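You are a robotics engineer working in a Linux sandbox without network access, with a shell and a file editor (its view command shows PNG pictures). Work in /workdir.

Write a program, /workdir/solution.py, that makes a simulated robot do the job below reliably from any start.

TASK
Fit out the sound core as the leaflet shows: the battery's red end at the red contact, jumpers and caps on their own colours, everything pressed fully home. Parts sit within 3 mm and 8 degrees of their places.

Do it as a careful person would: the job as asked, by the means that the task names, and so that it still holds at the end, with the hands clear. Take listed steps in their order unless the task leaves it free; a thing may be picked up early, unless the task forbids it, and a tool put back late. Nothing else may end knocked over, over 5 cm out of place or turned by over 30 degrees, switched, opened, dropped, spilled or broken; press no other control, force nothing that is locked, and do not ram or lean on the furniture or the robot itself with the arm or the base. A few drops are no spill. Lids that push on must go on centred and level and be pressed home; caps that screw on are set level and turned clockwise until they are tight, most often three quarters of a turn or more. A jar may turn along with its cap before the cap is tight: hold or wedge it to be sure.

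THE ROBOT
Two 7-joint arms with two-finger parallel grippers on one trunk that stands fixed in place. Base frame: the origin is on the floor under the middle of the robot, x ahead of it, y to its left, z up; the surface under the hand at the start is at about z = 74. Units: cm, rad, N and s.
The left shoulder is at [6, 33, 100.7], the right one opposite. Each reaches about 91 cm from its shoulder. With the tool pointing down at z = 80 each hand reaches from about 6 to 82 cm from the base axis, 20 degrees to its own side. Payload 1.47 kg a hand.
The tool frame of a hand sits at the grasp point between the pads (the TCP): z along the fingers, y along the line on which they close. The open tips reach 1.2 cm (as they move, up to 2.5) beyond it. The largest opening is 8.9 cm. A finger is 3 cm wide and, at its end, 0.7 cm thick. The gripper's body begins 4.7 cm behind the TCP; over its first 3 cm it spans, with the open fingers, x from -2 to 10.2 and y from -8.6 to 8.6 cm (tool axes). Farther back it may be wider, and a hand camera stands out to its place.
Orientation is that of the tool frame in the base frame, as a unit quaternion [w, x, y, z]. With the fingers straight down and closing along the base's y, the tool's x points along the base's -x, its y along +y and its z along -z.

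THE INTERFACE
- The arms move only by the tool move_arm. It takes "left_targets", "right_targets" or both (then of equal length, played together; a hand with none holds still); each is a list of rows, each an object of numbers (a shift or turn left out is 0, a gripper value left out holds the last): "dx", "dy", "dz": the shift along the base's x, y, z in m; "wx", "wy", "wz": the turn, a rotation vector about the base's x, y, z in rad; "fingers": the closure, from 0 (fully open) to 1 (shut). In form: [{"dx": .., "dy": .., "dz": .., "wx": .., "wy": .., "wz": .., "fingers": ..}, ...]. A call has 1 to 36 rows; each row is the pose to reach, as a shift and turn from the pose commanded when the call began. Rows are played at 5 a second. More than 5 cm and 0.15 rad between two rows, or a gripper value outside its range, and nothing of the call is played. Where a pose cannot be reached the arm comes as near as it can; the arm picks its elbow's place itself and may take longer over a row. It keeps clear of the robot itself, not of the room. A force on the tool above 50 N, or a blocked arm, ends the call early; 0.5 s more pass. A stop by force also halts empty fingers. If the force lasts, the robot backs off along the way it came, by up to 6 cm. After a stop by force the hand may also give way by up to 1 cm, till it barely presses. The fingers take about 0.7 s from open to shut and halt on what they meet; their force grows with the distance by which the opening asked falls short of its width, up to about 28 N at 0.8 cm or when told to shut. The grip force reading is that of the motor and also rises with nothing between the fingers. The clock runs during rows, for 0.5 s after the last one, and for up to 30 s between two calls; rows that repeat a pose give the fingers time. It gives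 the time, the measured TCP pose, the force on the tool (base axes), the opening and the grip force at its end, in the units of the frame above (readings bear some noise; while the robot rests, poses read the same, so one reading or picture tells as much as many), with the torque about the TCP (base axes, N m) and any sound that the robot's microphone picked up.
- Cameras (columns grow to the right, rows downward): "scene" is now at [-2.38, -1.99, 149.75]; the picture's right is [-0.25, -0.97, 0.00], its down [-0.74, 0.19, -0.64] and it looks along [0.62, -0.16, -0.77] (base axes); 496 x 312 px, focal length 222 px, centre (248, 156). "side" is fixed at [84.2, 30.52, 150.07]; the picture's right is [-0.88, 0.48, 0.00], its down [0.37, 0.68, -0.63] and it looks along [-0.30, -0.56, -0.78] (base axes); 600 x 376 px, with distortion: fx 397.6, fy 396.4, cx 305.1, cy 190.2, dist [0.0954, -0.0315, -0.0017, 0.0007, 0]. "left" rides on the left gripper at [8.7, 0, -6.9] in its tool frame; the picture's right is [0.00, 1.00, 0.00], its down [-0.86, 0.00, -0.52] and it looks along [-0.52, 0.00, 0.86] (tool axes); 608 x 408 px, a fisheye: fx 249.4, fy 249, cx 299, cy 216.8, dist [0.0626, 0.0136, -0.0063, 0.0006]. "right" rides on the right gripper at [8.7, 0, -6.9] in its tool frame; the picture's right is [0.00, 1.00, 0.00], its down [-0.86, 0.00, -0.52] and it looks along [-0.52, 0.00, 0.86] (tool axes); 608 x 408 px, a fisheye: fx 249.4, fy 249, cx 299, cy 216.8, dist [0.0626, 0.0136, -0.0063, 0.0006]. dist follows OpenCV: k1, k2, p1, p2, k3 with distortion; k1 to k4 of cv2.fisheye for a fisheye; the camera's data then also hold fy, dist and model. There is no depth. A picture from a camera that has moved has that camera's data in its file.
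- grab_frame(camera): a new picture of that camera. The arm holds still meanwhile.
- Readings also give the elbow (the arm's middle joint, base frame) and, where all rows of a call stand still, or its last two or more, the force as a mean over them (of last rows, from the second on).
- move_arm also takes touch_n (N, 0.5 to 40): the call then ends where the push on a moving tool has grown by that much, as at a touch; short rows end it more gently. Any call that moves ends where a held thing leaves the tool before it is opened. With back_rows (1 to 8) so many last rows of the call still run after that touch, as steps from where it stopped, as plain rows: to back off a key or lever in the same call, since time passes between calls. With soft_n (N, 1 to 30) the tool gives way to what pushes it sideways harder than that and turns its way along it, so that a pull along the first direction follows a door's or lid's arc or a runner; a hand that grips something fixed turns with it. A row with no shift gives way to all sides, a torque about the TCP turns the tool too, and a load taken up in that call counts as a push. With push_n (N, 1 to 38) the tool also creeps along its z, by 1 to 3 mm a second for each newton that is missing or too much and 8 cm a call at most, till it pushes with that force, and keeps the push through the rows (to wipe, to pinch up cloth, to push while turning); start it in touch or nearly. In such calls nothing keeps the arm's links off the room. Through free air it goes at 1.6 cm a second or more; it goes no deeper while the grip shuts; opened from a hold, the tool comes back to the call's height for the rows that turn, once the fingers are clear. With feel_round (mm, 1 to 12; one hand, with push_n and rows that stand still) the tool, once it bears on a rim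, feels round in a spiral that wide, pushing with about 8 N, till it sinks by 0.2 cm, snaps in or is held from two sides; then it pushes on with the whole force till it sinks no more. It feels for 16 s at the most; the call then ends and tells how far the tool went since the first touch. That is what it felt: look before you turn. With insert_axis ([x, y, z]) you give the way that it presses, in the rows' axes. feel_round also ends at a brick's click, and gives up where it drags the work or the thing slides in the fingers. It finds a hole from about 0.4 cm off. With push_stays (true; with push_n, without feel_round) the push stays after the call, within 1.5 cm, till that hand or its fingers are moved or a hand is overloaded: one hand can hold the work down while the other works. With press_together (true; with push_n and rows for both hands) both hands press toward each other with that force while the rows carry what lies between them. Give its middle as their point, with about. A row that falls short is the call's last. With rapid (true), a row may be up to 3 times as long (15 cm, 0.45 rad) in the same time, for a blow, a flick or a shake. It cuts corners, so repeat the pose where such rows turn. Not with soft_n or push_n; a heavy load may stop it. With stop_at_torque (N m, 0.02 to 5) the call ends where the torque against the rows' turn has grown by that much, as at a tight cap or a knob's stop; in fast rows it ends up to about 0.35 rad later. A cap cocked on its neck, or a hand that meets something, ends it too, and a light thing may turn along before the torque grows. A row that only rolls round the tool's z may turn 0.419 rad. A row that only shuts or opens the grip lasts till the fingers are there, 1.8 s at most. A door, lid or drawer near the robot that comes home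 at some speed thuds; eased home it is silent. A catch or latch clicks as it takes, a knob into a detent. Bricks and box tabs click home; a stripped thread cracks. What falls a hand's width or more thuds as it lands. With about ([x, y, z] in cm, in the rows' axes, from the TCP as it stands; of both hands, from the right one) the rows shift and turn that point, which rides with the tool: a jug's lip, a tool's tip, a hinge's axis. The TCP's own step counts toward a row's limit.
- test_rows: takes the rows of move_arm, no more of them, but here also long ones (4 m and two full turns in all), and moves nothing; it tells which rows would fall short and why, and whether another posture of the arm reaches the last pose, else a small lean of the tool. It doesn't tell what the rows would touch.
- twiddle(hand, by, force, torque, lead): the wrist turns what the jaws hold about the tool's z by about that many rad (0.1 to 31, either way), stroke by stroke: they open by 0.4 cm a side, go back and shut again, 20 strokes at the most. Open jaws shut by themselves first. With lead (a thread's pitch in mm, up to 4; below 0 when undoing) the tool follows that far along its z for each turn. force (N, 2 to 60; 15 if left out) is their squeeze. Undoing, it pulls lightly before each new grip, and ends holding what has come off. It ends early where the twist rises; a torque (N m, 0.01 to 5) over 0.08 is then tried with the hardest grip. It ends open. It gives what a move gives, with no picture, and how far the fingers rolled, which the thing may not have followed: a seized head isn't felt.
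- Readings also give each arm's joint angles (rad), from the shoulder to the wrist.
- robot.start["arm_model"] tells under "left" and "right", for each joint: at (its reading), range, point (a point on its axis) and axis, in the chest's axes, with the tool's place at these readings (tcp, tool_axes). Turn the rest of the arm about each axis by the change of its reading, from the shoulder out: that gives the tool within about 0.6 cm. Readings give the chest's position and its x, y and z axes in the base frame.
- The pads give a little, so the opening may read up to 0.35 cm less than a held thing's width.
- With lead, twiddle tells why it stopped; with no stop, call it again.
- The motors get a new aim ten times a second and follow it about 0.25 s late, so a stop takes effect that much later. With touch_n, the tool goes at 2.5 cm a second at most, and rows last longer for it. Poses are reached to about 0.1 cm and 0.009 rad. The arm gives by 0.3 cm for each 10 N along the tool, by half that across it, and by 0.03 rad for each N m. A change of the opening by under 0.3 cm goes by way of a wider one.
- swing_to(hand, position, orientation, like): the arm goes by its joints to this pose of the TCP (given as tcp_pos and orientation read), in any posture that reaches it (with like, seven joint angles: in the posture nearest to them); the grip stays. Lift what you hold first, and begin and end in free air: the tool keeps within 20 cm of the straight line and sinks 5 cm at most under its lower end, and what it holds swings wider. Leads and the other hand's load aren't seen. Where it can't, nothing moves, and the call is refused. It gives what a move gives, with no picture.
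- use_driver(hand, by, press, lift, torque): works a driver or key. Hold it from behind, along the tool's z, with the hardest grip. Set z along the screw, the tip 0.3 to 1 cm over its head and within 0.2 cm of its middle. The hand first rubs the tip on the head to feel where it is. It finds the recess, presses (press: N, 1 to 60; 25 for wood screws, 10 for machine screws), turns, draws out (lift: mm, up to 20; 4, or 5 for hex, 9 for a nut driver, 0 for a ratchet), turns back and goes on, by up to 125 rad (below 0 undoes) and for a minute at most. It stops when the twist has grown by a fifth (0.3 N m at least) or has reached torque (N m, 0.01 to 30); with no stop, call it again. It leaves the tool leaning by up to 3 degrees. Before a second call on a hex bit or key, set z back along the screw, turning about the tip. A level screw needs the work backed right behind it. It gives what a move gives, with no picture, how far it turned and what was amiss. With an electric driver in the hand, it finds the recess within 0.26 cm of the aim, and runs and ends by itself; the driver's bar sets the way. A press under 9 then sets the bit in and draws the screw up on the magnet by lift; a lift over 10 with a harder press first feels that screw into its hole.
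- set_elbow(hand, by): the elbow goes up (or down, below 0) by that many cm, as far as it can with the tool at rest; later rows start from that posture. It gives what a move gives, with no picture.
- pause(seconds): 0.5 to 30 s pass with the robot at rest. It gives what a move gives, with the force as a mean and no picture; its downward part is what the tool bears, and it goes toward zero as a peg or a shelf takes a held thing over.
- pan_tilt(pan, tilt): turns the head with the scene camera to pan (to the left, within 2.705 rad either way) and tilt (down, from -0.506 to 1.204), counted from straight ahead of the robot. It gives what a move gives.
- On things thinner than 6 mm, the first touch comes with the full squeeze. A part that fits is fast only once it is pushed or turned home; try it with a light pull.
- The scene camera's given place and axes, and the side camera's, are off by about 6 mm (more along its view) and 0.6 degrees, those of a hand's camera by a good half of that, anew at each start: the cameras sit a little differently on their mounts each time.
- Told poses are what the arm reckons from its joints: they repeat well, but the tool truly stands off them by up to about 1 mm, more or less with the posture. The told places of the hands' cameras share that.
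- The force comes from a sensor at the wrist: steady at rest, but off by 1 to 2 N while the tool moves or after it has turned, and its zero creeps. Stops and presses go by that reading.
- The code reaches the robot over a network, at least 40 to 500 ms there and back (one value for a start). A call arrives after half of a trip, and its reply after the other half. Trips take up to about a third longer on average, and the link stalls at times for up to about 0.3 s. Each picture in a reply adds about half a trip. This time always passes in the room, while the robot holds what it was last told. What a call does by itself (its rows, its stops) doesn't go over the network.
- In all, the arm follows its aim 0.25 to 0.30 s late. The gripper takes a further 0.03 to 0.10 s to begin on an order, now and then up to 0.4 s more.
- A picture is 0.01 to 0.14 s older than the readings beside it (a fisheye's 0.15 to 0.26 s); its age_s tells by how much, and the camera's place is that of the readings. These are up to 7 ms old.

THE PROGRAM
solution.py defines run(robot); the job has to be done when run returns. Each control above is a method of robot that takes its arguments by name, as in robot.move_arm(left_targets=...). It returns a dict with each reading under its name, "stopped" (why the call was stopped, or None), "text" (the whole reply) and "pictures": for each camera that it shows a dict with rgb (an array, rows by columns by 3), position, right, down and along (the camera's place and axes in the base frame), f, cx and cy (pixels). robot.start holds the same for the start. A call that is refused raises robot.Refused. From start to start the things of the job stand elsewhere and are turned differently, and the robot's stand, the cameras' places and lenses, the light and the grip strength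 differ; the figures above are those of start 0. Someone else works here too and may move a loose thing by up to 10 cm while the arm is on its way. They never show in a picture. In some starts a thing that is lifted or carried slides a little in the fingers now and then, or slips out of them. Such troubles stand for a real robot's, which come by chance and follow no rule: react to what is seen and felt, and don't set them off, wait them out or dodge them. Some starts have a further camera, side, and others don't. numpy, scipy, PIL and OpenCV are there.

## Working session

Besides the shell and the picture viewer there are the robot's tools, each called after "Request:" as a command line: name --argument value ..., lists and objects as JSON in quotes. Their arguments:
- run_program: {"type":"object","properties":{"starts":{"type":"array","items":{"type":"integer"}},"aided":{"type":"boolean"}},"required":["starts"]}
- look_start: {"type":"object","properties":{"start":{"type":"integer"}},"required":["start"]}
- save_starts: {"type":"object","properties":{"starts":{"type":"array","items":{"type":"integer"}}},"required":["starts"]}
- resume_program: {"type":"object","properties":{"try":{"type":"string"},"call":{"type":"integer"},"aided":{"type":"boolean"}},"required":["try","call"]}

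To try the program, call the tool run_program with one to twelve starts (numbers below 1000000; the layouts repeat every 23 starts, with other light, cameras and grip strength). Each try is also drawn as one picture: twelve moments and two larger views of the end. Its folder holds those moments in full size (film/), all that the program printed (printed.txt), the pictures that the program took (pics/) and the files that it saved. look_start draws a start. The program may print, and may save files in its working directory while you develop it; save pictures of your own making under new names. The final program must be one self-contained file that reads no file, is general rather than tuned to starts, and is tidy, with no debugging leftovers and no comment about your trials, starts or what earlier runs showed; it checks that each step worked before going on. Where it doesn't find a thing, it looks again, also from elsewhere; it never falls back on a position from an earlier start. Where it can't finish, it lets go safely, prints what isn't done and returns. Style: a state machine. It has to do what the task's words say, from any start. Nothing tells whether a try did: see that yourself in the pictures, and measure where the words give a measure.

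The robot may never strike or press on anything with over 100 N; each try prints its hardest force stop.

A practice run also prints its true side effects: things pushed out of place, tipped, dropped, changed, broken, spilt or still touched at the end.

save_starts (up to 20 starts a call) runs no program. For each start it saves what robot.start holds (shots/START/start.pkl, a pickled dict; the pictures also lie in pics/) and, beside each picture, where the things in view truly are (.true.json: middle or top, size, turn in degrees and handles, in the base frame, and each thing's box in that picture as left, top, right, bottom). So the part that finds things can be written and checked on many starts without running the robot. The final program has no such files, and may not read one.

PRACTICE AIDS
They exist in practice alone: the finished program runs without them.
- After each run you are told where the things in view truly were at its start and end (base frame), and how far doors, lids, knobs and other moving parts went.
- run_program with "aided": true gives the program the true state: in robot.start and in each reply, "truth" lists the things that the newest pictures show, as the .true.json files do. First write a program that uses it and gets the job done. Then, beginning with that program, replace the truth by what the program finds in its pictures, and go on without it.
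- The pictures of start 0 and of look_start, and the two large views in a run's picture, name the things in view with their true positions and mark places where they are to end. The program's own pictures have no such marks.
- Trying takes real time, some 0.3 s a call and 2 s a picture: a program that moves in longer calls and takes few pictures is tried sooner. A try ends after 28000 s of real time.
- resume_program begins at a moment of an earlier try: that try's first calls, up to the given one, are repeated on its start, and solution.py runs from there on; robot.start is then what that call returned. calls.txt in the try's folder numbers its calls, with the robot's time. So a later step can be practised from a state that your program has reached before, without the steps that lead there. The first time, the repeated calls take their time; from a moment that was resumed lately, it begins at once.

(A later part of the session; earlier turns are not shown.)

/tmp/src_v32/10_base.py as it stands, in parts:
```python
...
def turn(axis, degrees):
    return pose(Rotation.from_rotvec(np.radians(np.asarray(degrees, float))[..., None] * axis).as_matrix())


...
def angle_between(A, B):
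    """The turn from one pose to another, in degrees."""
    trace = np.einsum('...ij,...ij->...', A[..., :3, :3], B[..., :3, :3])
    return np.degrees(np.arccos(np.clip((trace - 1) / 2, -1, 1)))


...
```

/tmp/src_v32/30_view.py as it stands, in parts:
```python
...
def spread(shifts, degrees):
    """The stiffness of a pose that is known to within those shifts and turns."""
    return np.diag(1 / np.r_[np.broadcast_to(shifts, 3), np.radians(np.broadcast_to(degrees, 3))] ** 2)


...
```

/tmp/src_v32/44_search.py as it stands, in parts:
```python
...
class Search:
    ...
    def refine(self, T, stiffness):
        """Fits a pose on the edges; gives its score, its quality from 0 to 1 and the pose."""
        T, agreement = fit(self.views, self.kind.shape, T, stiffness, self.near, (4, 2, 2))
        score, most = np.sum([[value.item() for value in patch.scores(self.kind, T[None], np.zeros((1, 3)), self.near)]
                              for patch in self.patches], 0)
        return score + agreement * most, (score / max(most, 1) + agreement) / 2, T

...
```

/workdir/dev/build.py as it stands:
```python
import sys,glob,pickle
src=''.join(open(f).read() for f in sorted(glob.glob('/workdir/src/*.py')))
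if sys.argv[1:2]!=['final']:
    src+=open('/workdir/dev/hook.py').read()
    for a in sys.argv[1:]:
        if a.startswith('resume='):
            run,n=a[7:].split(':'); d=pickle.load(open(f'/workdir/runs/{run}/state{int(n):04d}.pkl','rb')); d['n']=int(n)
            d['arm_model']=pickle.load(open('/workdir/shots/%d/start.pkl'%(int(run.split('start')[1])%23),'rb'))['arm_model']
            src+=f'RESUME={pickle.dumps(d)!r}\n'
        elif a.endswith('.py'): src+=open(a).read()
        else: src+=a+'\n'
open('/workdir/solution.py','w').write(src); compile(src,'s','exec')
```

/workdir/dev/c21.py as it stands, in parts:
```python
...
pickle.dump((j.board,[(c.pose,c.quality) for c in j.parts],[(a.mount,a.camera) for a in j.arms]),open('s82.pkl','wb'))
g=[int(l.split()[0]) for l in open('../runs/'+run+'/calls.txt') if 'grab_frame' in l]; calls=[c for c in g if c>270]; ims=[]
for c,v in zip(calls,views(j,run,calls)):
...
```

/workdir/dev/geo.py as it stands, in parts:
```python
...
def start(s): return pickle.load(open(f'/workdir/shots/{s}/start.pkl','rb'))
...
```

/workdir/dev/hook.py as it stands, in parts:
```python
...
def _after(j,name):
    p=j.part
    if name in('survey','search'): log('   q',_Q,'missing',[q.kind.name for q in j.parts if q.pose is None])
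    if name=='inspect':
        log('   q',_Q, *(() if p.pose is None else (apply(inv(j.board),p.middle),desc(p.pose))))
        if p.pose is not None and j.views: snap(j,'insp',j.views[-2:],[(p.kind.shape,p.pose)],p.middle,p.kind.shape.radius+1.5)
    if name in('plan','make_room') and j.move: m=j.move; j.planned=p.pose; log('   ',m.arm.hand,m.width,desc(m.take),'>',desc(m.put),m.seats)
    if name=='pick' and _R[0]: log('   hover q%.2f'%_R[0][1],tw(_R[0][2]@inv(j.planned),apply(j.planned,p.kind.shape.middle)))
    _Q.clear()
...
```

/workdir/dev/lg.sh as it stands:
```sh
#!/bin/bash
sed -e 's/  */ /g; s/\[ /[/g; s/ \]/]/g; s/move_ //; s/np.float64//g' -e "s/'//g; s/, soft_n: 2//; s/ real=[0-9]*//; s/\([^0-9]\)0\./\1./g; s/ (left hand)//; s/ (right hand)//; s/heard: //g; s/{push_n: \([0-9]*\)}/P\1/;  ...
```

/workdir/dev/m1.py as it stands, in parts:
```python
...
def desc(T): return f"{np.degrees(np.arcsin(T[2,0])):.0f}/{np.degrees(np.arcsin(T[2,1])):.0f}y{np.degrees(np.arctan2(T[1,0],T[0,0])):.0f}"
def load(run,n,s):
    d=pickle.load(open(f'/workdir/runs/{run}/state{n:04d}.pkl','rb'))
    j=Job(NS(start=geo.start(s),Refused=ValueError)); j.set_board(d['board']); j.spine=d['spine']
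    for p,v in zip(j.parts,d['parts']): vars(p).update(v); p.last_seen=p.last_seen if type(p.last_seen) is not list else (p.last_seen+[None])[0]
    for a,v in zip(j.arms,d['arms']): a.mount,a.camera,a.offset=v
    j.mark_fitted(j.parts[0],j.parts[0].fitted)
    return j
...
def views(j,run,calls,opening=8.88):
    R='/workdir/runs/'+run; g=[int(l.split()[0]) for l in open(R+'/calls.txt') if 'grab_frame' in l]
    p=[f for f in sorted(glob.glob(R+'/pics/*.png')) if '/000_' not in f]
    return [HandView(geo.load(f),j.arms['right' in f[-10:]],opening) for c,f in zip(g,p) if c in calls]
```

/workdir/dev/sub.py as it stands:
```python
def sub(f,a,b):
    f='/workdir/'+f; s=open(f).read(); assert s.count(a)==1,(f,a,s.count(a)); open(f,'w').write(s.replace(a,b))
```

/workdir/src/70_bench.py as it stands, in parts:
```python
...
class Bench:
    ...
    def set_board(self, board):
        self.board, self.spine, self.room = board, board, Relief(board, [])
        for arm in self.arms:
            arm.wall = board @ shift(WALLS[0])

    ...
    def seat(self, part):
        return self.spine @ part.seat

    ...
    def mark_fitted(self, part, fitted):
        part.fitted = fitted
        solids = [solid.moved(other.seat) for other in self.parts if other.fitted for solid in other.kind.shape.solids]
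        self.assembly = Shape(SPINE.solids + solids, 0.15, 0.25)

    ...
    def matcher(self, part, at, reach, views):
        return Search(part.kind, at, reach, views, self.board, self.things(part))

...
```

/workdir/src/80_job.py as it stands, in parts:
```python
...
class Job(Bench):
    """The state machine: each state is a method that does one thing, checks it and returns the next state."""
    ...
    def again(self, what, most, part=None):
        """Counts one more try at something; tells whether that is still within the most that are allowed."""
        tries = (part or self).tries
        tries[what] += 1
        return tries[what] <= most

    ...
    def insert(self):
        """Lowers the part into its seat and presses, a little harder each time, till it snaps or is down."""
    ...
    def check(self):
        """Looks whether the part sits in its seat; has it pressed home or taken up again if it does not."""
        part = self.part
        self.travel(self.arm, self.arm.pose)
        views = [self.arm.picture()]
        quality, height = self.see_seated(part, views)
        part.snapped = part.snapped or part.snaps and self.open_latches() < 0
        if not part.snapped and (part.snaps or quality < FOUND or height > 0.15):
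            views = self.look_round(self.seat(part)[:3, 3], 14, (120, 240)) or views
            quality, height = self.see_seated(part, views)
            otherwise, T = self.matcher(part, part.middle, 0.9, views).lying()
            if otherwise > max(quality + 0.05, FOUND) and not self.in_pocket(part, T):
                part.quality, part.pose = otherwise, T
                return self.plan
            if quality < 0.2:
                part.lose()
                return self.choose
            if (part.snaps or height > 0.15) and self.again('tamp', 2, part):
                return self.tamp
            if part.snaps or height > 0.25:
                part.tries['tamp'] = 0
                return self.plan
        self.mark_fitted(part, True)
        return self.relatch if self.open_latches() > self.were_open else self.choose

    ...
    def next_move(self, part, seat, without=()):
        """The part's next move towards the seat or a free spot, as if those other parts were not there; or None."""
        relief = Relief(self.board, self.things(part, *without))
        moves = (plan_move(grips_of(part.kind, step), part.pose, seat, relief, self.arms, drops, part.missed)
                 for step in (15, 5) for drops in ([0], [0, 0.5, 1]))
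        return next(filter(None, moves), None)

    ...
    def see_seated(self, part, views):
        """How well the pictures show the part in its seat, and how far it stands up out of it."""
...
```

View /workdir/pics/b.png

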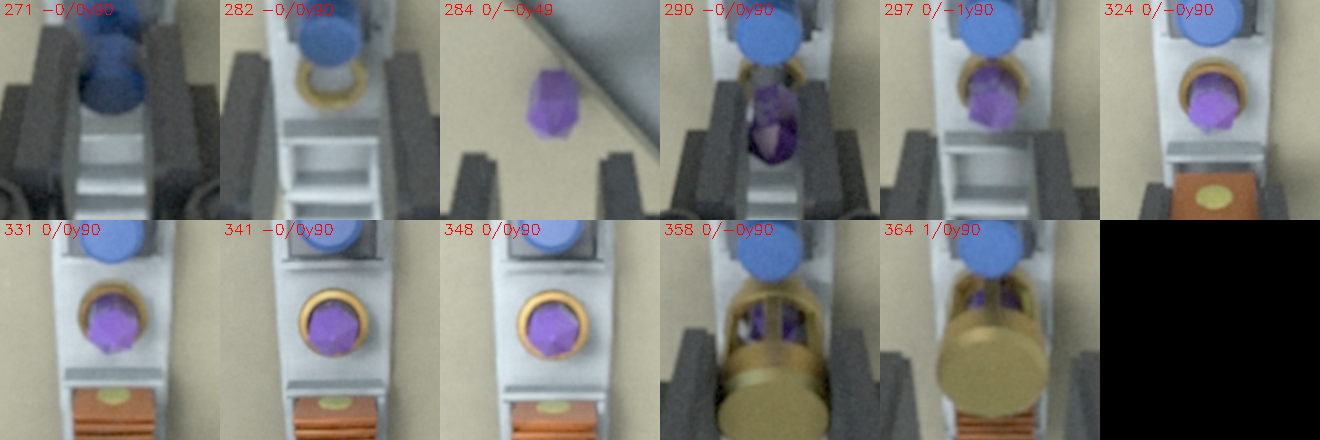

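```bash
cd /workdir/dev; export OMP_NUM_THREADS=1 OPENBLAS_NUM_THREADS=1; cat > c22.py <<'E'
from m1 import *
run='037_start82'
j=Job(NS(start=geo.start(82%23),Refused=ValueError)); B,P,A=pickle.load(open('s82.pkl','rb')); j.set_board(B)
for a,v in zip(j.arms,A): a.mount,a.camera=v
for k,(c,(T,q)) in enumerate(zip(j.parts,P)): c.pose,c.quality=T,q; j.mark_fitted(c,k<11)
p=j.parts[11]; yaw=lambda T:round((np.degrees(np.arctan2(T[1,0],T[0,0])))%60-30)
for c in (297,324,331,341,348):
    W=views(j,run,[c],1.9); p.pose=j.seat(p); q,h=j.see_seated(p,W); seat=j.seat(p); print(c,round(q,2),round(h,2),yaw(p.pose),end=' | ')
    s=j.matcher(p,p.middle,1.5,W)
    print([(yaw(U),round(sc,1)) for a in range(-30,30,6) for sc,_,U in [s.refine(seat@turn(Z,a),spread((0.05,0.05,0.1),(1,1,1)))]])
E
python c22.py | sed 's/np.float64//g'; sed -n '/^def fit/,/^$/p;/^def spread/,/^$/p' ../src/*.py
```

```text
297 0.5 0.07 15 | [(30, (3.4)), (-24, (3.5)), (-18, (3.4)), (-12, (3.8)), (-6, (4.0)), (0, (4.3)), (7, (4.6)), (12, (4.9)), (18, (4.8)), (24, (4.4))]
324 0.54 -0.01 15 | [(30, (3.5)), (-24, (3.1)), (-18, (3.3)), (-12, (3.1)), (-6, (3.7)), (1, (3.8)), (7, (4.5)), (13, (5.1)), (18, (4.9)), (23, (3.9))]
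331 0.52 -0.01 15 | [(30, (3.4)), (-24, (3.0)), (-18, (3.2)), (-12, (3.3)), (-6, (3.4)), (0, (3.5)), (6, (4.3)), (12, (4.8)), (18, (4.7)), (24, (3.9))]
341 0.48 -0.01 15 | [(29, (2.6)), (-24, (2.6)), (-18, (2.7)), (-12, (2.9)), (-6, (3.1)), (0, (3.2)), (7, (3.4)), (13, (3.6)), (18, (3.9)), (23, (3.5))]
348 0.47 -0.1 15 | [(30, (2.9)), (-24, (2.6)), (-18, (2.7)), (-12, (2.6)), (-6, (2.8)), (1, (3.2)), (7, (3.6)), (13, (3.9)), (18, (3.9)), (24, (3.2))]
def spread(shifts, degrees):
    """The stiffness of a pose that is known to within those shifts and turns."""
    return np.diag(1 / np.r_[np.broadcast_to(shifts, 3), np.radians(np.broadcast_to(degrees, 3))] ** 2)

def fit(views, shape, T, stiffness, hiders=(), reaches=(5, 3, 2), keep=None):
    """Refines a pose on the edges in the pictures; gives it with the share of its edges that were found."""
    first = T
    for reach in reaches:
        about = apply(T, shape.middle)
        edges = [Edges(view, shape, T, reach, hiders, keep) for view in views]
        J = np.vstack([e.motion(about) for e in edges])
        T = twist(settle(J, edges, stiffness, reach, untwist(first @ inv(T), about)), about) @ T
    edges = [Edges(view, shape, T, 2, hiders, keep) for view in views]
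    weight = np.concatenate([e.weight * np.where(e.rim, 1, 0.5) for e in edges])
    return T, weight @ np.concatenate([e.agreement() for e in edges]) / max(weight.sum(), 5)
```

```bash
cd /workdir/runs; python - <<'E'
import glob,pickle,numpy as np
out=[]
for d in sorted(glob.glob('02[4-9]_*')+glob.glob('03[0-4]_*')):
    S=sorted(glob.glob(d+'/state*.pkl'))
    if not S: continue
    try: s=pickle.load(open(S[-1],'rb'))
    except Exception as e: continue
    P=s['parts']
    if len(P)==15 and P[14]['fitted']:
        y=lambda T:round(np.degrees(np.arctan2(T[1,0],T[0,0]))%60-30)
        out.append(f"{d[1:3]}/{d[9:]}:{y(P[11]['pose'])},{y(P[14]['pose'])}")
print(' '.join(out))
E
```

```text
27/5:-1,0 28/23:0,1 28/26:0,1 28/27:0,0 28/30:-1,0 28/31:0,2 28/33:0,1 28/35:0,1 28/36:0,1 28/41:-1,0 28/45:0,1 29/24:0,-1 29/25:0,0 29/28:0,-15 29/29:0,1 29/32:0,-14 29/37:-1,0 29/39:0,1 29/40:-1,17 29/42:0,1 29/43:-14,-1 29/57:0,16 29/61:-1,16 34/60:0,16 34/62:0,0
```

```bash
cd /workdir; export OMP_NUM_THREADS=1 OPENBLAS_NUM_THREADS=1; cat > /tmp/e.py <<'E'
import sys; sys.path.insert(0,'dev')
from sub import sub
sub('src/80_job.py',"""                return self.plan
        self.mark_fitted(part, True)
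""","""                return self.plan
        turned = angle_between(self.seat(part) @ part.kind.turns, part.pose).min() > 8
        if turned and not part.snaps and self.again('turn', 2, part):
            self.move = self.next_move(part, self.seat(part))
            if self.move:
                return self.pick
        self.mark_fitted(part, True)
""")
E
python /tmp/e.py; cd dev; cat > c23.py <<'E'
from m1 import *
run='037_start82'
j=Job(NS(start=geo.start(82%23),Refused=ValueError)); B,P,A=pickle.load(open('s82.pkl','rb')); j.set_board(B)
for a,v in zip(j.arms,A): a.mount,a.camera=v
for k,(c,(T,q)) in enumerate(zip(j.parts,P)): c.pose,c.quality=T,q; j.mark_fitted(c,k<11)
p=j.parts[11]
for a in (15,30,45):
    p.pose=j.seat(p)@turn(Z,a); m=j.next_move(p,j.seat(p)); print(a,round(angle_between(j.seat(p)@p.kind.turns,p.pose).min()),m and (m.arm.hand,desc(m.take),m.take[:3,3]-p.middle,desc(m.put),m.seats))
v=views(j,run,[297])[0]; p.pose=j.seat(p)@turn(Z,15); p.quality=0; print(v.arm.hand)
d=dict(spine=B,board=B,parts=[dict(pose=c.pose,fitted=c.fitted,quality=c.quality,last_seen=None) for c in j.parts],arms=[(a.mount,a.camera,np.eye(4)) for a in j.arms],arm=j.arms.index(v.arm))
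pickle.dump(d,open('../runs/'+run+'/state0297.pkl','wb'))
E
python c23.py; cd ..; python dev/build.py STOP=12 resume=037_start82:297; awk 'length>120' src/*
```

```text
15 15 ('right', '-0/0y90', array([-0.002, -0.398,  2.457]), '-0/0y75', True)
30 30 ('right', '-0/0y105', array([ 0.101, -0.384,  2.457]), '-0/0y75', True)
45 15 ('right', '-0/0y75', array([-0.106, -0.384,  2.457]), '-0/0y90', True)
right
```

Request:
resume_program --try "037_start82" --call 297

```text
start 82: the program ran to its end; ended at 755 s after 17 calls; force stops 0; side effects: ch crystal is still touched; picture: runs/038_start82/film.png
truly, at the start (base frame, cm): speaker middle [75.0, -0.6, 74.6], turned 91.0 degrees; lens block middle [48.9, -41.3, 76.4], turned -27.0 degrees; copper light module middle [49.7, -51.8, 75.0], turned -135.0 degrees; purple crystal middle [72.1, -8.8, 76.4], turned 171.0 degrees; crystal cage middle [72.0, -52.5, 75.9], turned 90.0 degrees; green battery middle [45.1, 8.0, 74.9], turned 155.0 degrees; battery clip middle [61.8, 22.5, 75.1], turned 92.0 degrees; battery clip middle [45.6, -19.3, 75.1], turned 132.0 degrees; sound card middle [73.4, -28.4, 75.9], turned -13.0 degrees; red jumper middle [68.8, 4.5, 76.1], turned -126.0 degrees; white jumper middle [67.6, -7.5, 76.1], turned 47.0 degrees; cutoff pin middle [70.3, 11.1, 76.1], turned 171.0 degrees; switch block middle [72.5, -17.7, 76.2], turned 32.0 degrees; orange button cap middle [41.7, -33.3, 74.6], turned 119.0 degrees; blue button cap middle [54.6, -52.1, 74.6], turned -70.0 degrees; core spine middle [60.8, -15.2, 76.2], turned -90.0 degrees
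truly, at the end (base frame, cm): speaker middle [60.9, -1.5, 77.0], turned -90.0 degrees; lens block middle [48.9, -41.3, 76.4], turned -27.0 degrees; copper light module middle [49.7, -51.8, 75.0], turned -135.0 degrees; purple crystal middle [60.9, -23.9, 77.0], turned -134.0 degrees; crystal cage middle [72.0, -52.5, 75.9], turned 90.0 degrees; green battery middle [60.9, -6.1, 76.6], turned -90.0 degrees; battery clip middle [60.9, -8.0, 76.8], turned 90.0 degrees; battery clip middle [60.9, -4.2, 76.8], turned 90.0 degrees; sound card middle [60.9, -12.7, 76.7], turned -90.0 degrees; red jumper middle [60.9, -11.3, 78.0], turned -90.0 degrees; white jumper middle [60.9, -14.1, 78.0], turned 90.0 degrees; cutoff pin middle [60.9, -16.5, 77.1], turned 51.0 degrees; switch block middle [60.9, -19.9, 76.9], turned -90.0 degrees; orange button cap middle [60.9, -18.8, 77.9], turned 105.0 degrees; blue button cap middle [60.9, -21.0, 77.9], turned 34.0 degrees; core spine middle [60.9, -15.3, 76.2], turned -90.0 degrees
Traceback (most recent call last):
  File "solution.py", line 2022, in run
    try: j.run()
         ~~~~~^^
  File "solution.py", line 1491, in run
    state = state()
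  File "solution.py", line 2015, in g
    _after(j,name)
    ~~~~~~^^^^^^^^
  File "solution.py", line 1987, in _after
    if name=='pick' and _R[0]: log('   hover q%.2f'%_R[0][1],tw(_R[0][2]@inv(j.planned),apply(j.planned,p.kind.shape.middle)))
                                                                             ^^^^^^^^^
AttributeError: 'Job' object has no attribute 'planned'
```

```bash
cd /workdir; sed -i "s/if name in('plan','make_room') and j.move: m=j.move/if name in('plan','make_room','check') and j.move: m=j.move/" dev/hook.py; python dev/build.py STOP=12 resume=037_start82:297; cut -c1-150 runs/038_start82/log.txt | head -14
```

```text
/workdir/runs/038_start82 None
inspect [crystal] #297 t=714 real=1080
   q [0.48] [8.57 0.13 2.02] 2/-1y45
check [crystal] #307 t=735 real=1122
   spine a0.64 [0.03 0.1  0.07] [-0. -0.  0.]
   #309 seated q0.42 h0.13
pick [crystal] #309 t=739 real=1131
   #313 move_ {'touch_n': 5} F [-0.3  0.3 -0.3] o 1.96  
   #314 move_ {} F [-0.2  0.   0. ] o 1.4  
Traceback (most recent call last):
  File "solution.py", line 2022, in run
    try: j.run()
         ~~~~~^^
  File "solution.py", line 1491, in run
```

Request:
resume_program --try "037_start82" --call 297

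```text
start 82: the program ran to its end; ended at 775 s after 28 calls; force stops 0; side effects: none; picture: runs/039_start82/film.png
truly, at the start (base frame, cm): speaker middle [75.0, -0.6, 74.6], turned 91.0 degrees; lens block middle [48.9, -41.3, 76.4], turned -27.0 degrees; copper light module middle [49.7, -51.8, 75.0], turned -135.0 degrees; purple crystal middle [72.1, -8.8, 76.4], turned 171.0 degrees; crystal cage middle [72.0, -52.5, 75.9], turned 90.0 degrees; green battery middle [45.1, 8.0, 74.9], turned 155.0 degrees; battery clip middle [61.8, 22.5, 75.1], turned 92.0 degrees; battery clip middle [45.6, -19.3, 75.1], turned 132.0 degrees; sound card middle [73.4, -28.4, 75.9], turned -13.0 degrees; red jumper middle [68.8, 4.5, 76.1], turned -126.0 degrees; white jumper middle [67.6, -7.5, 76.1], turned 47.0 degrees; cutoff pin middle [70.3, 11.1, 76.1], turned 171.0 degrees; switch block middle [72.5, -17.7, 76.2], turned 32.0 degrees; orange button cap middle [41.7, -33.3, 74.6], turned 119.0 degrees; blue button cap middle [54.6, -52.1, 74.6], turned -70.0 degrees; core spine middle [60.8, -15.2, 76.2], turned -90.0 degrees
truly, at the end (base frame, cm): speaker middle [60.9, -1.5, 77.0], turned -90.0 degrees; lens block middle [48.9, -41.3, 76.4], turned -27.0 degrees; copper light module middle [49.7, -51.8, 75.0], turned -135.0 degrees; purple crystal middle [60.9, -23.9, 77.0], turned -149.0 degrees; crystal cage middle [72.0, -52.5, 75.9], turned 90.0 degrees; green battery middle [60.9, -6.1, 76.6], turned -90.0 degrees; battery clip middle [60.9, -8.0, 76.8], turned 90.0 degrees; battery clip middle [60.9, -4.2, 76.8], turned 90.0 degrees; sound card middle [60.9, -12.7, 76.7], turned -90.0 degrees; red jumper middle [60.9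, -11.3, 78.0], turned -90.0 degrees; white jumper middle [60.9, -14.1, 78.0], turned 90.0 degrees; cutoff pin middle [60.9, -16.5, 77.1], turned 51.0 degrees; switch block middle [60.9, -19.9, 76.9], turned -90.0 degrees; orange button cap middle [60.9, -18.8, 77.9], turned 105.0 degrees; blue button cap middle [60.9, -21.0, 77.9], turned 34.0 degrees; core spine middle [60.9, -15.3, 76.2], turned -90.0 degrees
Not done: the light module is not fitted.
Not done: the lens is not fitted.
Not done: the cage is not fitted.
```

```bash
cd /workdir; python dev/build.py final; cp solution.py /tmp/final_v34.py; rm -rf /tmp/src_v34; cp -r src /tmp/src_v34; awk 'length>120' solution.py | wc -l; diff /tmp/final_v33.py solution.py | grep -c '^>'; grep -cE "open\(|pickle|truth|debug|TODO|trial" solution.py
```

```text
0
19
0
```

Request:
run_program --starts '[92,94,96,97,98,99,100,101,104,105,108,111]'

```text
start 92: the program ran to its end; ended at 667 s after 357 calls; force stops 0; side effects: none; picture: runs/040_start92/film.png
truly, at the start (base frame, cm): speaker middle [75.2, -5.6, 75.3], turned 176.0 degrees; lens block middle [46.7, -36.6, 75.3], turned 171.0 degrees; copper light module middle [46.9, -14.6, 75.2], turned 40.0 degrees; purple crystal middle [67.4, -32.9, 76.4], turned 143.0 degrees; crystal cage middle [46.1, -51.0, 75.9], turned -4.0 degrees; green battery middle [61.4, 13.0, 76.0], turned 36.0 degrees; battery clip middle [47.2, -3.1, 75.1], turned 143.0 degrees; battery clip middle [47.4, 10.2, 74.5], turned -112.0 degrees; sound card middle [51.1, -22.2, 76.0], turned 131.0 degrees; red jumper middle [66.6, 3.9, 76.1], turned -84.0 degrees; white jumper middle [65.8, 1.1, 76.1], turned -95.0 degrees; cutoff pin middle [69.7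, -42.4, 76.1], turned -91.0 degrees; switch block middle [47.4, -43.0, 75.8], turned 50.0 degrees; orange button cap middle [42.7, -32.6, 74.6], turned 133.0 degrees; blue button cap middle [63.0, -34.2, 75.7], turned -141.0 degrees; core spine middle [60.8, -15.2, 76.2], turned -90.0 degrees
truly, at the end (base frame, cm): speaker middle [60.8, -1.4, 77.0], turned 90.0 degrees; lens block middle [60.9, -29.3, 77.0], turned -90.0 degrees; copper light module middle [60.9, -27.1, 76.9], turned 90.0 degrees; purple crystal middle [60.9, -23.7, 77.0], turned -152.0 degrees; crystal cage middle [60.9, -23.8, 77.7], turned 150.0 degrees; green battery middle [60.8, -6.0, 76.6], turned -90.0 degrees; battery clip middle [60.8, -4.1, 76.8], turned 90.0 degrees; battery clip middle [60.8, -7.9, 76.8], turned -90.0 degrees; sound card middle [60.9, -12.6, 76.7], turned -90.0 degrees; red jumper middle [60.8, -11.2, 78.0], turned -90.0 degrees; white jumper middle [60.9, -14.0, 78.0], turned -89.0 degrees; cutoff pin middle [60.9, -16.4, 77.0], turned 121.0 degrees; switch block middle [60.9, -19.8, 76.9], turned -90.0 degrees; orange button cap middle [60.9, -18.7, 77.9], turned 118.0 degrees; blue button cap middle [60.9, -20.9, 77.9], turned -50.0 degrees

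start 94: the program ran to its end; ended at 597 s after 317 calls; force stops 0; side effects: none; picture: runs/040_start94/film.png
truly, at the start (base frame, cm): speaker middle [57.0, 23.3, 76.4], turned 4.0 degrees; lens block middle [66.5, -40.4, 75.3], turned 82.0 degrees; copper light module middle [65.6, -4.6, 76.3], turned -141.0 degrees; purple crystal middle [50.3, -6.3, 76.4], turned 176.0 degrees; crystal cage middle [56.9, -30.5, 77.0], turned 148.0 degrees; green battery middle [50.1, 14.9, 76.0], turned 82.0 degrees; battery clip middle [45.2, 5.0, 75.1], turned 49.0 degrees; battery clip middle [67.5, 23.7, 76.2], turned -14.0 degrees; sound card middle [52.6, -23.3, 76.0], turned -178.0 degrees; red jumper middle [69.4, 5.1, 76.1], turned 117.0 degrees; white jumper middle [74.7, 0.8, 75.0], turned -176.0 degrees; cutoff pin middle [61.8, 20.8, 76.1], turned -70.0 degrees; switch block middle [73.7, 11.0, 75.9], turned -60.0 degrees; orange button cap middle [66.1, -24.5, 75.7], turned 58.0 degrees; blue button cap middle [64.1, -30.0, 75.7], turned -51.0 degrees; core spine middle [60.8, -5.2, 76.2], turned -90.0 degrees
truly, at the end (base frame, cm): speaker middle [60.8, 8.6, 77.0], turned -89.0 degrees; lens block middle [61.0, -19.3, 77.0], turned 90.0 degrees; copper light module middle [61.0, -17.1, 76.9], turned -90.0 degrees; purple crystal middle [60.9, -13.8, 77.0], turned -149.0 degrees; crystal cage middle [60.9, -13.8, 77.7], turned -149.0 degrees; green battery middle [60.8, 4.0, 76.6], turned -89.0 degrees; battery clip middle [60.8, 2.1, 76.8], turned 90.0 degrees; battery clip middle [60.8, 5.9, 76.8], turned -90.0 degrees; sound card middle [60.8, -2.6, 76.7], turned -90.0 degrees; red jumper middle [60.8, -1.2, 78.0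], turned 91.0 degrees; white jumper middle [60.9, -4.0, 78.0], turned 90.0 degrees; cutoff pin middle [60.9, -6.4, 77.1], turned 140.0 degrees; switch block middle [60.9, -9.8, 76.9], turned -90.0 degrees; orange button cap middle [60.9, -8.7, 77.9], turned 146.0 degrees; blue button cap middle [60.9, -10.9, 77.9], turned 36.0 degrees

start 96: the program ran to its end; ended at 866 s after 419 calls; force stops 0; side effects: none; picture: runs/040_start96/film.png
truly, at the start (base frame, cm): speaker middle [52.4, 5.7, 76.4], turned -72.0 degrees; lens block middle [66.9, -37.7, 75.3], turned -172.0 degrees; copper light module middle [50.1, -27.9, 76.3], turned -104.0 degrees; purple crystal middle [62.8, -26.5, 76.4], turned -15.0 degrees; crystal cage middle [45.2, -20.8, 75.4], turned -88.0 degrees; green battery middle [48.5, 9.6, 75.9], turned -174.0 degrees; battery clip middle [72.5, 37.9, 75.1], turned 95.0 degrees; battery clip middle [54.6, 33.2, 76.2], turned 112.0 degrees; sound card middle [75.0, 17.1, 75.4], turned 110.0 degrees; red jumper middle [72.7, 10.6, 76.1], turned -20.0 degrees; white jumper middle [74.8, 8.0, 74.6], turned 55.0 degrees; cutoff pin middle [53.7, -15.6, 76.1], turned 171.0 degrees; switch block middle [74.7, -1.6, 75.6], turned -70.0 degrees; orange button cap middle [55.7, -24.5, 75.7], turned 61.0 degrees; blue button cap middle [65.9, -32.6, 75.7], turned 110.0 degrees; core spine middle [60.8, -0.2, 76.2], turned -90.0 degrees
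truly, at the end (base frame, cm): speaker middle [60.8, 13.6, 77.0], turned -90.0 degrees; lens block middle [60.7, -14.3, 77.0], turned -90.0 degrees; copper light module middle [60.8, -12.1, 76.9], turned 90.0 degrees; purple crystal middle [60.8, -8.8, 77.0], turned 90.0 degrees; crystal cage middle [60.8, -8.8, 77.7], turned 92.0 degrees; green battery middle [60.8, 9.0, 76.6], turned -90.0 degrees; battery clip middle [60.8, 7.1, 76.8], turned 89.0 degrees; battery clip middle [60.8, 10.9, 76.8], turned 90.0 degrees; sound card middle [60.8, 2.4, 76.7], turned -90.0 degrees; red jumper middle [60.8, 3.8, 78.0], turned -90.0 degrees; white jumper middle [60.8, 1.0, 78.0], turned 89.0 degrees; cutoff pin middle [60.8, -1.4, 77.0], turned 170.0 degrees; switch block middle [60.8, -4.8, 76.9], turned -90.0 degrees; orange button cap middle [60.8, -3.7, 77.9], turned 135.0 degrees; blue button cap middle [60.8, -5.9, 77.9], turned -163.0 degrees
Mishap: the right hand did not get to its goal (stopped in row 9 (right hand): the held thing left the tool).

start 97: the program ran to its end; ended at 825 s after 342 calls; force stops 0; side effects: none; picture: runs/040_start97/film.png
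truly, at the start (base frame, cm): speaker middle [69.6, 12.4, 76.4], turned 158.0 degrees; lens block middle [50.9, -30.6, 75.3], turned 54.0 degrees; copper light module middle [49.0, -43.5, 75.2], turned -100.0 degrees; purple crystal middle [53.9, -20.5, 76.4], turned 52.0 degrees; crystal cage middle [67.0, -37.6, 77.0], turned 7.0 degrees; green battery middle [64.3, 4.7, 76.0], turned 125.0 degrees; battery clip middle [73.4, 23.3, 75.1], turned 82.0 degrees; battery clip middle [50.4, -8.0, 75.1], turned -26.0 degrees; sound card middle [77.3, -16.2, 76.0], turned 12.0 degrees; red jumper middle [69.8, 22.0, 74.6], turned -91.0 degrees; white jumper middle [70.5, 0.0, 76.1], turned -167.0 degrees; cutoff pin middle [77.1, 2.9, 76.1], turned 153.0 degrees; switch block middle [55.8, -4.2, 76.2], turned -72.0 degrees; orange button cap middle [55.9, -36.9, 75.7], turned 59.0 degrees; blue button cap middle [61.5, -38.7, 75.7], turned 155.0 degrees; core spine middle [65.8, -15.2, 76.2], turned -90.0 degrees
truly, at the end (base frame, cm): speaker middle [65.9, -1.4, 77.0], turned 90.0 degrees; lens block middle [65.9, -29.4, 77.0], turned 90.0 degrees; copper light module middle [65.9, -27.1, 76.9], turned 90.0 degrees; purple crystal middle [65.9, -23.8, 77.0], turned 152.0 degrees; crystal cage middle [65.9, -23.8, 77.7], turned 89.0 degrees; green battery middle [65.9, -6.0, 76.6], turned -89.0 degrees; battery clip middle [65.8, -4.1, 76.8], turned 89.0 degrees; battery clip middle [65.9, -7.9, 76.8], turned 90.0 degrees; sound card middle [65.9, -12.6, 76.7], turned -90.0 degrees; red jumper middle [65.9, -11.2, 78.0], turned 90.0 degrees; white jumper middle [65.9, -14.0, 78.0], turned -89.0 degrees; cutoff pin middle [65.9, -16.4, 77.1], turned 68.0 degrees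; switch block middle [65.9, -19.8, 76.9], turned -90.0 degrees; orange button cap middle [65.9, -18.7, 77.9], turned 151.0 degrees; blue button cap middle [65.9, -20.9, 77.9], turned -116.0 degrees
Mishap: the fingers did not get hold of the battery.

start 98: the program ran to its end; ended at 748 s after 345 calls; force stops 0; side effects: none; picture: runs/040_start98/film.png
truly, at the start (base frame, cm): speaker middle [52.3, 2.0, 76.4], turned 76.0 degrees; lens block middle [49.6, -27.5, 76.4], turned -92.0 degrees; copper light module middle [71.3, -53.7, 75.2], turned 98.0 degrees; purple crystal middle [56.2, -14.2, 76.4], turned 6.0 degrees; crystal cage middle [75.9, -41.4, 75.4], turned 90.0 degrees; green battery middle [53.6, 14.5, 76.0], turned 178.0 degrees; battery clip middle [52.6, -10.6, 76.2], turned -107.0 degrees; battery clip middle [64.4, 15.5, 76.2], turned -54.0 degrees; sound card middle [46.5, 4.5, 74.9], turned 84.0 degrees; red jumper middle [67.2, 5.1, 76.1], turned 135.0 degrees; white jumper middle [74.2, -1.3, 75.0], turned -13.0 degrees; cutoff pin middle [53.9, -38.4, 76.1], turned -60.0 degrees; switch block middle [74.9, -45.0, 75.1], turned -60.0 degrees; orange button cap middle [49.8, -40.6, 75.7], turned 40.0 degrees; blue button cap middle [62.9, -47.1, 75.7], turned -157.0 degrees; core spine middle [60.8, -15.2, 76.2], turned -90.0 degrees
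truly, at the end (base frame, cm): speaker middle [60.8, -1.3, 77.0], turned 91.0 degrees; lens block middle [60.9, -29.3, 77.0], turned -90.0 degrees; copper light module middle [60.9, -27.1, 76.9], turned -90.0 degrees; purple crystal middle [60.9, -23.7, 77.0], turned 89.0 degrees; crystal cage middle [60.9, -23.7, 77.7], turned -32.0 degrees; green battery middle [60.9, -5.9, 76.6], turned -91.0 degrees; battery clip middle [60.8, -4.0, 76.8], turned -90.0 degrees; battery clip middle [60.9, -7.8, 76.8], turned -90.0 degrees; sound card middle [60.9, -12.5, 76.7], turned -90.0 degrees; red jumper middle [60.9, -11.1, 78.0], turned 90.0 degrees; white jumper middle [60.9, -13.9, 78.0], turned -90.0 degrees; cutoff pin middle [60.9, -16.3, 77.0], turned 121.0 degrees; switch block middle [60.9, -19.7, 76.9], turned -90.0 degrees; orange button cap middle [60.9, -18.6, 77.9], turned 145.0 degrees; blue button cap middle [60.9, -20.8, 77.9], turned -52.0 degrees

start 99: the program ran to its end; ended at 641 s after 344 calls; force stops 0; side effects: none; picture: runs/040_start99/film.png
truly, at the start (base frame, cm): speaker middle [65.9, 27.6, 75.3], turned 104.0 degrees; lens block middle [54.3, -48.5, 75.3], turned -168.0 degrees; copper light module middle [60.6, -46.7, 75.2], turned -175.0 degrees; purple crystal middle [65.0, -27.2, 76.4], turned 43.0 degrees; crystal cage middle [73.5, -45.8, 75.9], turned -157.0 degrees; green battery middle [46.8, 8.8, 74.9], turned 75.0 degrees; battery clip middle [68.8, 16.0, 76.2], turned 70.0 degrees; battery clip middle [63.8, 8.5, 76.2], turned -141.0 degrees; sound card middle [61.0, -36.2, 76.0], turned 0.0 degrees; red jumper middle [70.4, 4.7, 76.1], turned 77.0 degrees; white jumper middle [72.4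, -6.6, 76.1], turned -148.0 degrees; cutoff pin middle [75.1, -30.3, 75.0], turned 148.0 degrees; switch block middle [45.3, -2.7, 75.1], turned 120.0 degrees; orange button cap middle [56.8, -29.1, 75.7], turned -80.0 degrees; blue button cap middle [48.9, -39.2, 75.7], turned -11.0 degrees; core spine middle [60.8, -10.2, 76.2], turned -90.0 degrees
truly, at the end (base frame, cm): speaker middle [60.8, 3.5, 77.0], turned 90.0 degrees; lens block middle [60.9, -24.4, 77.0], turned -90.0 degrees; copper light module middle [60.9, -22.1, 76.9], turned -90.0 degrees; purple crystal middle [61.0, -18.8, 77.0], turned 149.0 degrees; crystal cage middle [60.9, -18.8, 77.7], turned -90.0 degrees; green battery middle [60.9, -1.0, 76.6], turned -90.0 degrees; battery clip middle [60.9, -2.9, 76.8], turned -90.0 degrees; battery clip middle [60.8, 0.9, 76.8], turned 90.0 degrees; sound card middle [60.9, -7.6, 76.7], turned -90.0 degrees; red jumper middle [60.9, -6.2, 78.0], turned 90.0 degrees; white jumper middle [60.9, -9.0, 78.0], turned -90.0 degrees; cutoff pin middle [60.9, -11.4, 77.0], turned 12.0 degrees; switch block middle [60.9, -14.8, 76.9], turned -90.0 degrees; orange button cap middle [60.9, -13.7, 77.9], turned 9.0 degrees; blue button cap middle [60.9, -15.9, 77.9], turned 95.0 degrees

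start 100: the program ran to its end; ended at 711 s after 355 calls; force stops 0; side effects: none; picture: runs/040_start100/film.png
truly, at the start (base frame, cm): speaker middle [65.6, 24.1, 75.3], turned 100.0 degrees; lens block middle [55.4, -34.1, 76.4], turned 91.0 degrees; copper light module middle [72.1, -22.7, 76.3], turned -170.0 degrees; purple crystal middle [61.7, -32.5, 76.4], turned 2.0 degrees; crystal cage middle [72.6, -45.6, 77.0], turned -93.0 degrees; green battery middle [45.5, 10.4, 74.9], turned -147.0 degrees; battery clip middle [50.3, -1.6, 76.2], turned -19.0 degrees; battery clip middle [60.3, 11.1, 76.2], turned 136.0 degrees; sound card middle [66.8, -12.3, 76.0], turned -104.0 degrees; red jumper middle [68.7, 8.3, 76.1], turned 169.0 degrees; white jumper middle [68.3, -5.4, 76.1], turned -74.0 degrees; cutoff pin middle [71.8, 7.4, 76.1], turned 122.0 degrees; switch block middle [74.1, 2.4, 75.8], turned -137.0 degrees; orange button cap middle [51.1, -33.3, 75.7], turned -9.0 degrees; blue button cap middle [45.6, -42.1, 74.6], turned 150.0 degrees; core spine middle [60.8, -15.2, 76.2], turned -90.0 degrees
truly, at the end (base frame, cm): speaker middle [60.8, -1.5, 77.0], turned 90.0 degrees; lens block middle [60.9, -29.4, 77.0], turned -90.0 degrees; copper light module middle [60.9, -27.1, 76.9], turned -90.0 degrees; purple crystal middle [60.9, -23.9, 77.0], turned 31.0 degrees; crystal cage middle [60.9, -23.9, 77.7], turned -30.0 degrees; green battery middle [60.8, -6.1, 76.6], turned -89.0 degrees; battery clip middle [60.8, -8.0, 76.8], turned -90.0 degrees; battery clip middle [60.8, -4.2, 76.8], turned 90.0 degrees; sound card middle [60.8, -12.7, 76.7], turned -90.0 degrees; red jumper middle [60.8,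 -11.3, 78.0], turned 90.0 degrees; white jumper middle [60.8, -14.1, 78.0], turned -90.0 degrees; cutoff pin middle [60.9, -16.5, 77.0], turned 90.0 degrees; switch block middle [60.9, -19.9, 76.9], turned -90.0 degrees; orange button cap middle [60.9, -18.8, 77.9], turned 82.0 degrees; blue button cap middle [60.9, -21.0, 77.9], turned 167.0 degrees

start 101: the program ran to its end; ended at 717 s after 371 calls; force stops 0; side effects: none; picture: runs/040_start101/film.png
truly, at the start (base frame, cm): speaker middle [44.4, 24.6, 75.3], turned 51.0 degrees; lens block middle [46.1, -38.1, 75.3], turned 82.0 degrees; copper light module middle [75.3, -9.2, 75.2], turned 108.0 degrees; purple crystal middle [54.9, 4.8, 76.4], turned 155.0 degrees; crystal cage middle [49.5, -6.4, 77.0], turned 167.0 degrees; green battery middle [64.0, 24.3, 76.0], turned -12.0 degrees; battery clip middle [76.1, 27.5, 75.1], turned 42.0 degrees; battery clip middle [51.2, 11.5, 76.2], turned 100.0 degrees; sound card middle [59.1, 31.1, 75.2], turned -5.0 degrees; red jumper middle [67.5, 9.0, 76.1], turned -109.0 degrees; white jumper middle [66.6, -1.5, 76.1], turned 84.0 degrees; cutoff pin middle [65.6, 13.4, 76.1], turned -176.0 degrees; switch block middle [49.1, 2.6, 76.2], turned -37.0 degrees; orange button cap middle [55.9, -30.7, 75.7], turned 87.0 degrees; blue button cap middle [76.3, -35.7, 74.6], turned -2.0 degrees; core spine middle [60.8, -5.2, 76.2], turned -90.0 degrees
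truly, at the end (base frame, cm): speaker middle [60.9, 8.6, 77.0], turned 90.0 degrees; lens block middle [60.9, -19.3, 77.0], turned 89.0 degrees; copper light module middle [60.9, -17.1, 76.9], turned 90.0 degrees; purple crystal middle [60.9, -13.8, 77.0], turned -148.0 degrees; crystal cage middle [60.9, -13.8, 77.7], turned -150.0 degrees; green battery middle [60.9, 4.0, 76.6], turned -89.0 degrees; battery clip middle [60.9, 2.1, 76.8], turned -90.0 degrees; battery clip middle [60.9, 5.9, 76.8], turned 90.0 degrees; sound card middle [60.9, -2.6, 76.7], turned -90.0 degrees; red jumper middle [60.9, -1.2, 78.0], turned -90.0 degrees; white jumper middle [60.9, -4.0, 78.0], turned 90.0 degrees; cutoff pin middle [60.9, -6.4, 77.0], turned 50.0 degrees; switch block middle [60.9, -9.8, 76.9], turned -90.0 degrees; orange button cap middle [60.9, -8.7, 77.9], turned 179.0 degrees; blue button cap middle [60.9, -10.9, 77.9], turned 86.0 degrees
Mishap: the light module has slid in the fingers.

start 104: the program ran to its end; ended at 737 s after 352 calls; force stops 0; side effects: none; picture: runs/040_start104/film.png
truly, at the start (base frame, cm): speaker middle [51.0, 1.0, 76.4], turned -163.0 degrees; lens block middle [55.8, 3.0, 76.4], turned 58.0 degrees; copper light module middle [55.2, -20.6, 76.3], turned 129.0 degrees; purple crystal middle [49.0, -7.2, 76.4], turned -72.0 degrees; crystal cage middle [59.8, -20.1, 77.0], turned -17.0 degrees; green battery middle [47.2, 18.6, 74.9], turned -89.0 degrees; battery clip middle [55.4, 9.5, 76.2], turned -125.0 degrees; battery clip middle [51.9, 20.1, 76.2], turned -59.0 degrees; sound card middle [56.7, 34.9, 75.7], turned -59.0 degrees; red jumper middle [66.5, 18.4, 76.1], turned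 -132.0 degrees; white jumper middle [72.4, 11.4, 76.1], turned 47.0 degrees; cutoff pin middle [72.2, -14.6, 76.1], turned -33.0 degrees; switch block middle [70.6, -19.4, 76.2], turned -108.0 degrees; orange button cap middle [34.6, -17.7, 74.6], turned -150.0 degrees; blue button cap middle [60.8, -39.7, 74.6], turned 20.0 degrees; core spine middle [60.8, -0.2, 76.2], turned -90.0 degrees
truly, at the end (base frame, cm): speaker middle [60.9, 13.6, 77.0], turned 91.0 degrees; lens block middle [60.9, -14.4, 77.0], turned 90.0 degrees; copper light module middle [60.9, -12.1, 76.9], turned 90.0 degrees; purple crystal middle [60.9, -8.9, 77.0], turned -90.0 degrees; crystal cage middle [60.9, -8.8, 77.7], turned 31.0 degrees; green battery middle [60.9, 9.0, 76.6], turned -90.0 degrees; battery clip middle [60.9, 10.9, 76.8], turned 90.0 degrees; battery clip middle [60.9, 7.1, 76.8], turned -90.0 degrees; sound card middle [60.9, 2.4, 76.7], turned -90.0 degrees; red jumper middle [60.9, 3.8, 78.0], turned -90.0 degrees; white jumper middle [60.9, 1.0, 78.0], turned -90.0 degrees; cutoff pin middle [60.9, -1.4, 77.1], turned 177.0 degrees; switch block middle [60.9, -4.8, 76.9], turned -90.0 degrees; orange button cap middle [60.9, -3.7, 77.9], turned 179.0 degrees; blue button cap middle [60.9, -5.9, 77.9], turned 111.0 degrees
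Mishap: the right hand did not get to its goal (stopped in row 1 (right hand): the held thing left the tool).

start 105: the program ran to its end; ended at 768 s after 357 calls; force stops 0; side effects: none; picture: runs/040_start105/film.png
truly, at the start (base frame, cm): speaker middle [75.0, -0.6, 74.6], turned 91.0 degrees; lens block middle [48.9, -41.3, 76.4], turned -27.0 degrees; copper light module middle [49.7, -51.8, 75.0], turned -135.0 degrees; purple crystal middle [72.1, -8.8, 76.4], turned 171.0 degrees; crystal cage middle [72.0, -52.5, 75.9], turned 90.0 degrees; green battery middle [45.1, 8.0, 74.9], turned 155.0 degrees; battery clip middle [61.8, 22.5, 75.1], turned 92.0 degrees; battery clip middle [45.6, -19.3, 75.1], turned 132.0 degrees; sound card middle [73.4, -28.4, 75.9], turned -13.0 degrees; red jumper middle [68.8, 4.5, 76.1], turned -126.0 degrees; white jumper middle [67.6, -7.5, 76.1], turned 47.0 degrees; cutoff pin middle [70.3, 11.1, 76.1], turned 171.0 degrees; switch block middle [72.5, -17.7, 76.2], turned 32.0 degrees; orange button cap middle [41.7, -33.3, 74.6], turned 119.0 degrees; blue button cap middle [54.6, -52.1, 74.6], turned -70.0 degrees; core spine middle [60.8, -15.2, 76.2], turned -90.0 degrees
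truly, at the end (base frame, cm): speaker middle [60.8, -1.5, 77.0], turned -91.0 degrees; lens block middle [61.0, -29.4, 77.0], turned 90.0 degrees; copper light module middle [61.0, -27.1, 76.9], turned 90.0 degrees; purple crystal middle [60.9, -23.8, 77.0], turned -149.0 degrees; crystal cage middle [60.9, -23.9, 77.7], turned 31.0 degrees; green battery middle [60.8, -6.1, 76.6], turned -89.0 degrees; battery clip middle [60.8, -4.2, 76.8], turned 90.0 degrees; battery clip middle [60.8, -8.0, 76.8], turned 91.0 degrees; sound card middle [60.8, -12.7, 76.7], turned -90.0 degrees; red jumper middle [60.8, -11.3, 78.0], turned -89.0 degrees; white jumper middle [60.8, -14.1, 78.0], turned 90.0 degrees; cutoff pin middle [60.9, -16.5, 77.0], turned 53.0 degrees; switch block middle [60.9, -19.9, 76.9], turned -89.0 degrees; orange button cap middle [60.9, -18.8, 77.9], turned 105.0 degrees; blue button cap middle [60.9, -21.0, 77.9], turned 36.0 degrees
Mishap: the fingers did not get hold of the speaker.

start 108: the program ran to its end; ended at 1436 s after 604 calls; force stops 0; side effects: none; picture: runs/040_start108/film.png
truly, at the start (base frame, cm): speaker middle [45.7, 29.2, 75.3], turned 85.0 degrees; lens block middle [75.0, -34.1, 74.5], turned 114.0 degrees; copper light module middle [56.4, -38.2, 75.2], turned -57.0 degrees; purple crystal middle [63.2, -32.3, 76.4], turned -67.0 degrees; crystal cage middle [46.3, -36.2, 75.4], turned -53.0 degrees; green battery middle [47.6, 18.8, 74.9], turned 89.0 degrees; battery clip middle [44.5, 12.7, 75.1], turned -136.0 degrees; battery clip middle [53.5, -2.0, 76.2], turned 171.0 degrees; sound card middle [47.5, -14.3, 75.4], turned -89.0 degrees; red jumper middle [71.2, 23.9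, 76.1], turned -47.0 degrees; white jumper middle [67.8, 9.3, 76.1], turned -10.0 degrees; cutoff pin middle [56.9, -30.7, 76.1], turned -131.0 degrees; switch block middle [65.9, -10.2, 76.2], turned 88.0 degrees; orange button cap middle [55.2, -19.1, 75.7], turned 28.0 degrees; blue button cap middle [47.8, -23.7, 74.6], turned 150.0 degrees; core spine middle [60.8, -0.2, 76.2], turned -90.0 degrees
truly, at the end (base frame, cm): speaker middle [60.9, 13.7, 77.0], turned 90.0 degrees; lens block middle [60.9, -14.3, 77.0], turned -90.0 degrees; copper light module middle [60.9, -12.1, 76.9], turned 90.0 degrees; purple crystal middle [60.9, -8.8, 77.0], turned 30.0 degrees; crystal cage middle [60.9, -8.8, 77.7], turned 107.0 degrees; green battery middle [60.9, 9.0, 76.6], turned -90.0 degrees; battery clip middle [60.9, 7.1, 76.8], turned -90.0 degrees; battery clip middle [60.9, 10.9, 76.8], turned 90.0 degrees; sound card middle [60.9, 2.4, 76.7], turned -90.0 degrees; red jumper middle [60.9, 3.8, 78.0], turned -90.0 degrees; white jumper middle [60.9, 1.0, 78.0], turned -90.0 degrees; cutoff pin middle [60.9, -1.4, 77.0], turned 48.0 degrees; switch block middle [60.9, -4.8, 76.9], turned -90.0 degrees; orange button cap middle [60.9, -3.7, 77.9], turned 100.0 degrees; blue button cap middle [60.9, -5.9, 77.9], turned -152.0 degrees
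Mishap: the right hand did not get to its goal (stopped in row 12 (right hand): the held thing left the tool).
Mishap: the right hand did not get to its goal (stopped in row 1 (right hand): the held thing left the tool).
Mishap: the right hand did not get to its goal (stopped in row 2 (right hand): the held thing left the tool).
Mishap: the right hand did not get to its goal (stopped in row 1 (right hand): the held thing left the tool).
Mishap: the fingers did not get hold of the lens.
Mishap: the right hand did not get to its goal (stopped in row 1 (right hand): the held thing left the tool).

start 111: the program ran to its end; ended at 973 s after 483 calls; force stops 0; side effects: none; picture: runs/040_start111/film.png
truly, at the start (base frame, cm): speaker middle [63.5, 18.7, 75.3], turned -128.0 degrees; lens block middle [75.4, -24.8, 75.3], turned 95.0 degrees; copper light module middle [56.0, -59.4, 75.2], turned 171.0 degrees; purple crystal middle [44.6, -13.7, 75.3], turned 41.0 degrees; crystal cage middle [64.6, -57.1, 75.9], turned 20.0 degrees; green battery middle [69.7, -5.2, 76.0], turned -45.0 degrees; battery clip middle [45.2, 3.3, 75.1], turned 117.0 degrees; battery clip middle [53.3, 11.9, 76.2], turned -32.0 degrees; sound card middle [74.3, 12.9, 75.7], turned 41.0 degrees; red jumper middle [76.0, 5.8, 74.8], turned -117.0 degrees; white jumper middle [74.9, -8.9, 75.0], turned -75.0 degrees; cutoff pin middle [45.6, -12.4, 75.0], turned -146.0 degrees; switch block middle [48.2, -24.3, 76.1], turned 31.0 degrees; orange button cap middle [56.3, -36.6, 75.7], turned -76.0 degrees; blue button cap middle [38.9, -33.9, 74.6], turned -107.0 degrees; core spine middle [60.8, -20.2, 76.2], turned -90.0 degrees
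truly, at the end (base frame, cm): speaker middle [60.8, -6.4, 77.0], turned -89.0 degrees; lens block middle [61.0, -34.4, 77.0], turned 90.0 degrees; copper light module middle [60.9, -32.1, 76.9], turned -89.0 degrees; purple crystal middle [60.9, -28.8, 77.0], turned 91.0 degrees; crystal cage middle [60.9, -28.8, 77.7], turned -30.0 degrees; green battery middle [60.8, -11.0, 76.6], turned -90.0 degrees; battery clip middle [60.8, -12.9, 76.8], turned 90.0 degrees; battery clip middle [60.8, -9.1, 76.8], turned 90.0 degrees; sound card middle [60.9, -17.6, 76.7], turned -90.0 degrees; red jumper middle [60.9, -16.2, 78.0], turned -90.0 degrees; white jumper middle [60.9, -19.0, 78.0], turned -91.0 degrees; cutoff pin middle [60.9, -21.4, 77.0], turned 95.0 degrees; switch block middle [60.9, -24.8, 76.9], turned -90.0 degrees; orange button cap middle [60.9, -23.7, 77.9], turned 14.0 degrees; blue button cap middle [60.9, -25.9, 77.9], turned -62.0 degrees
Mishap: the speaker has slid in the fingers.
Mishap: the right hand did not get to its goal (stopped in row 2 (right hand): the held thing left the tool).
```

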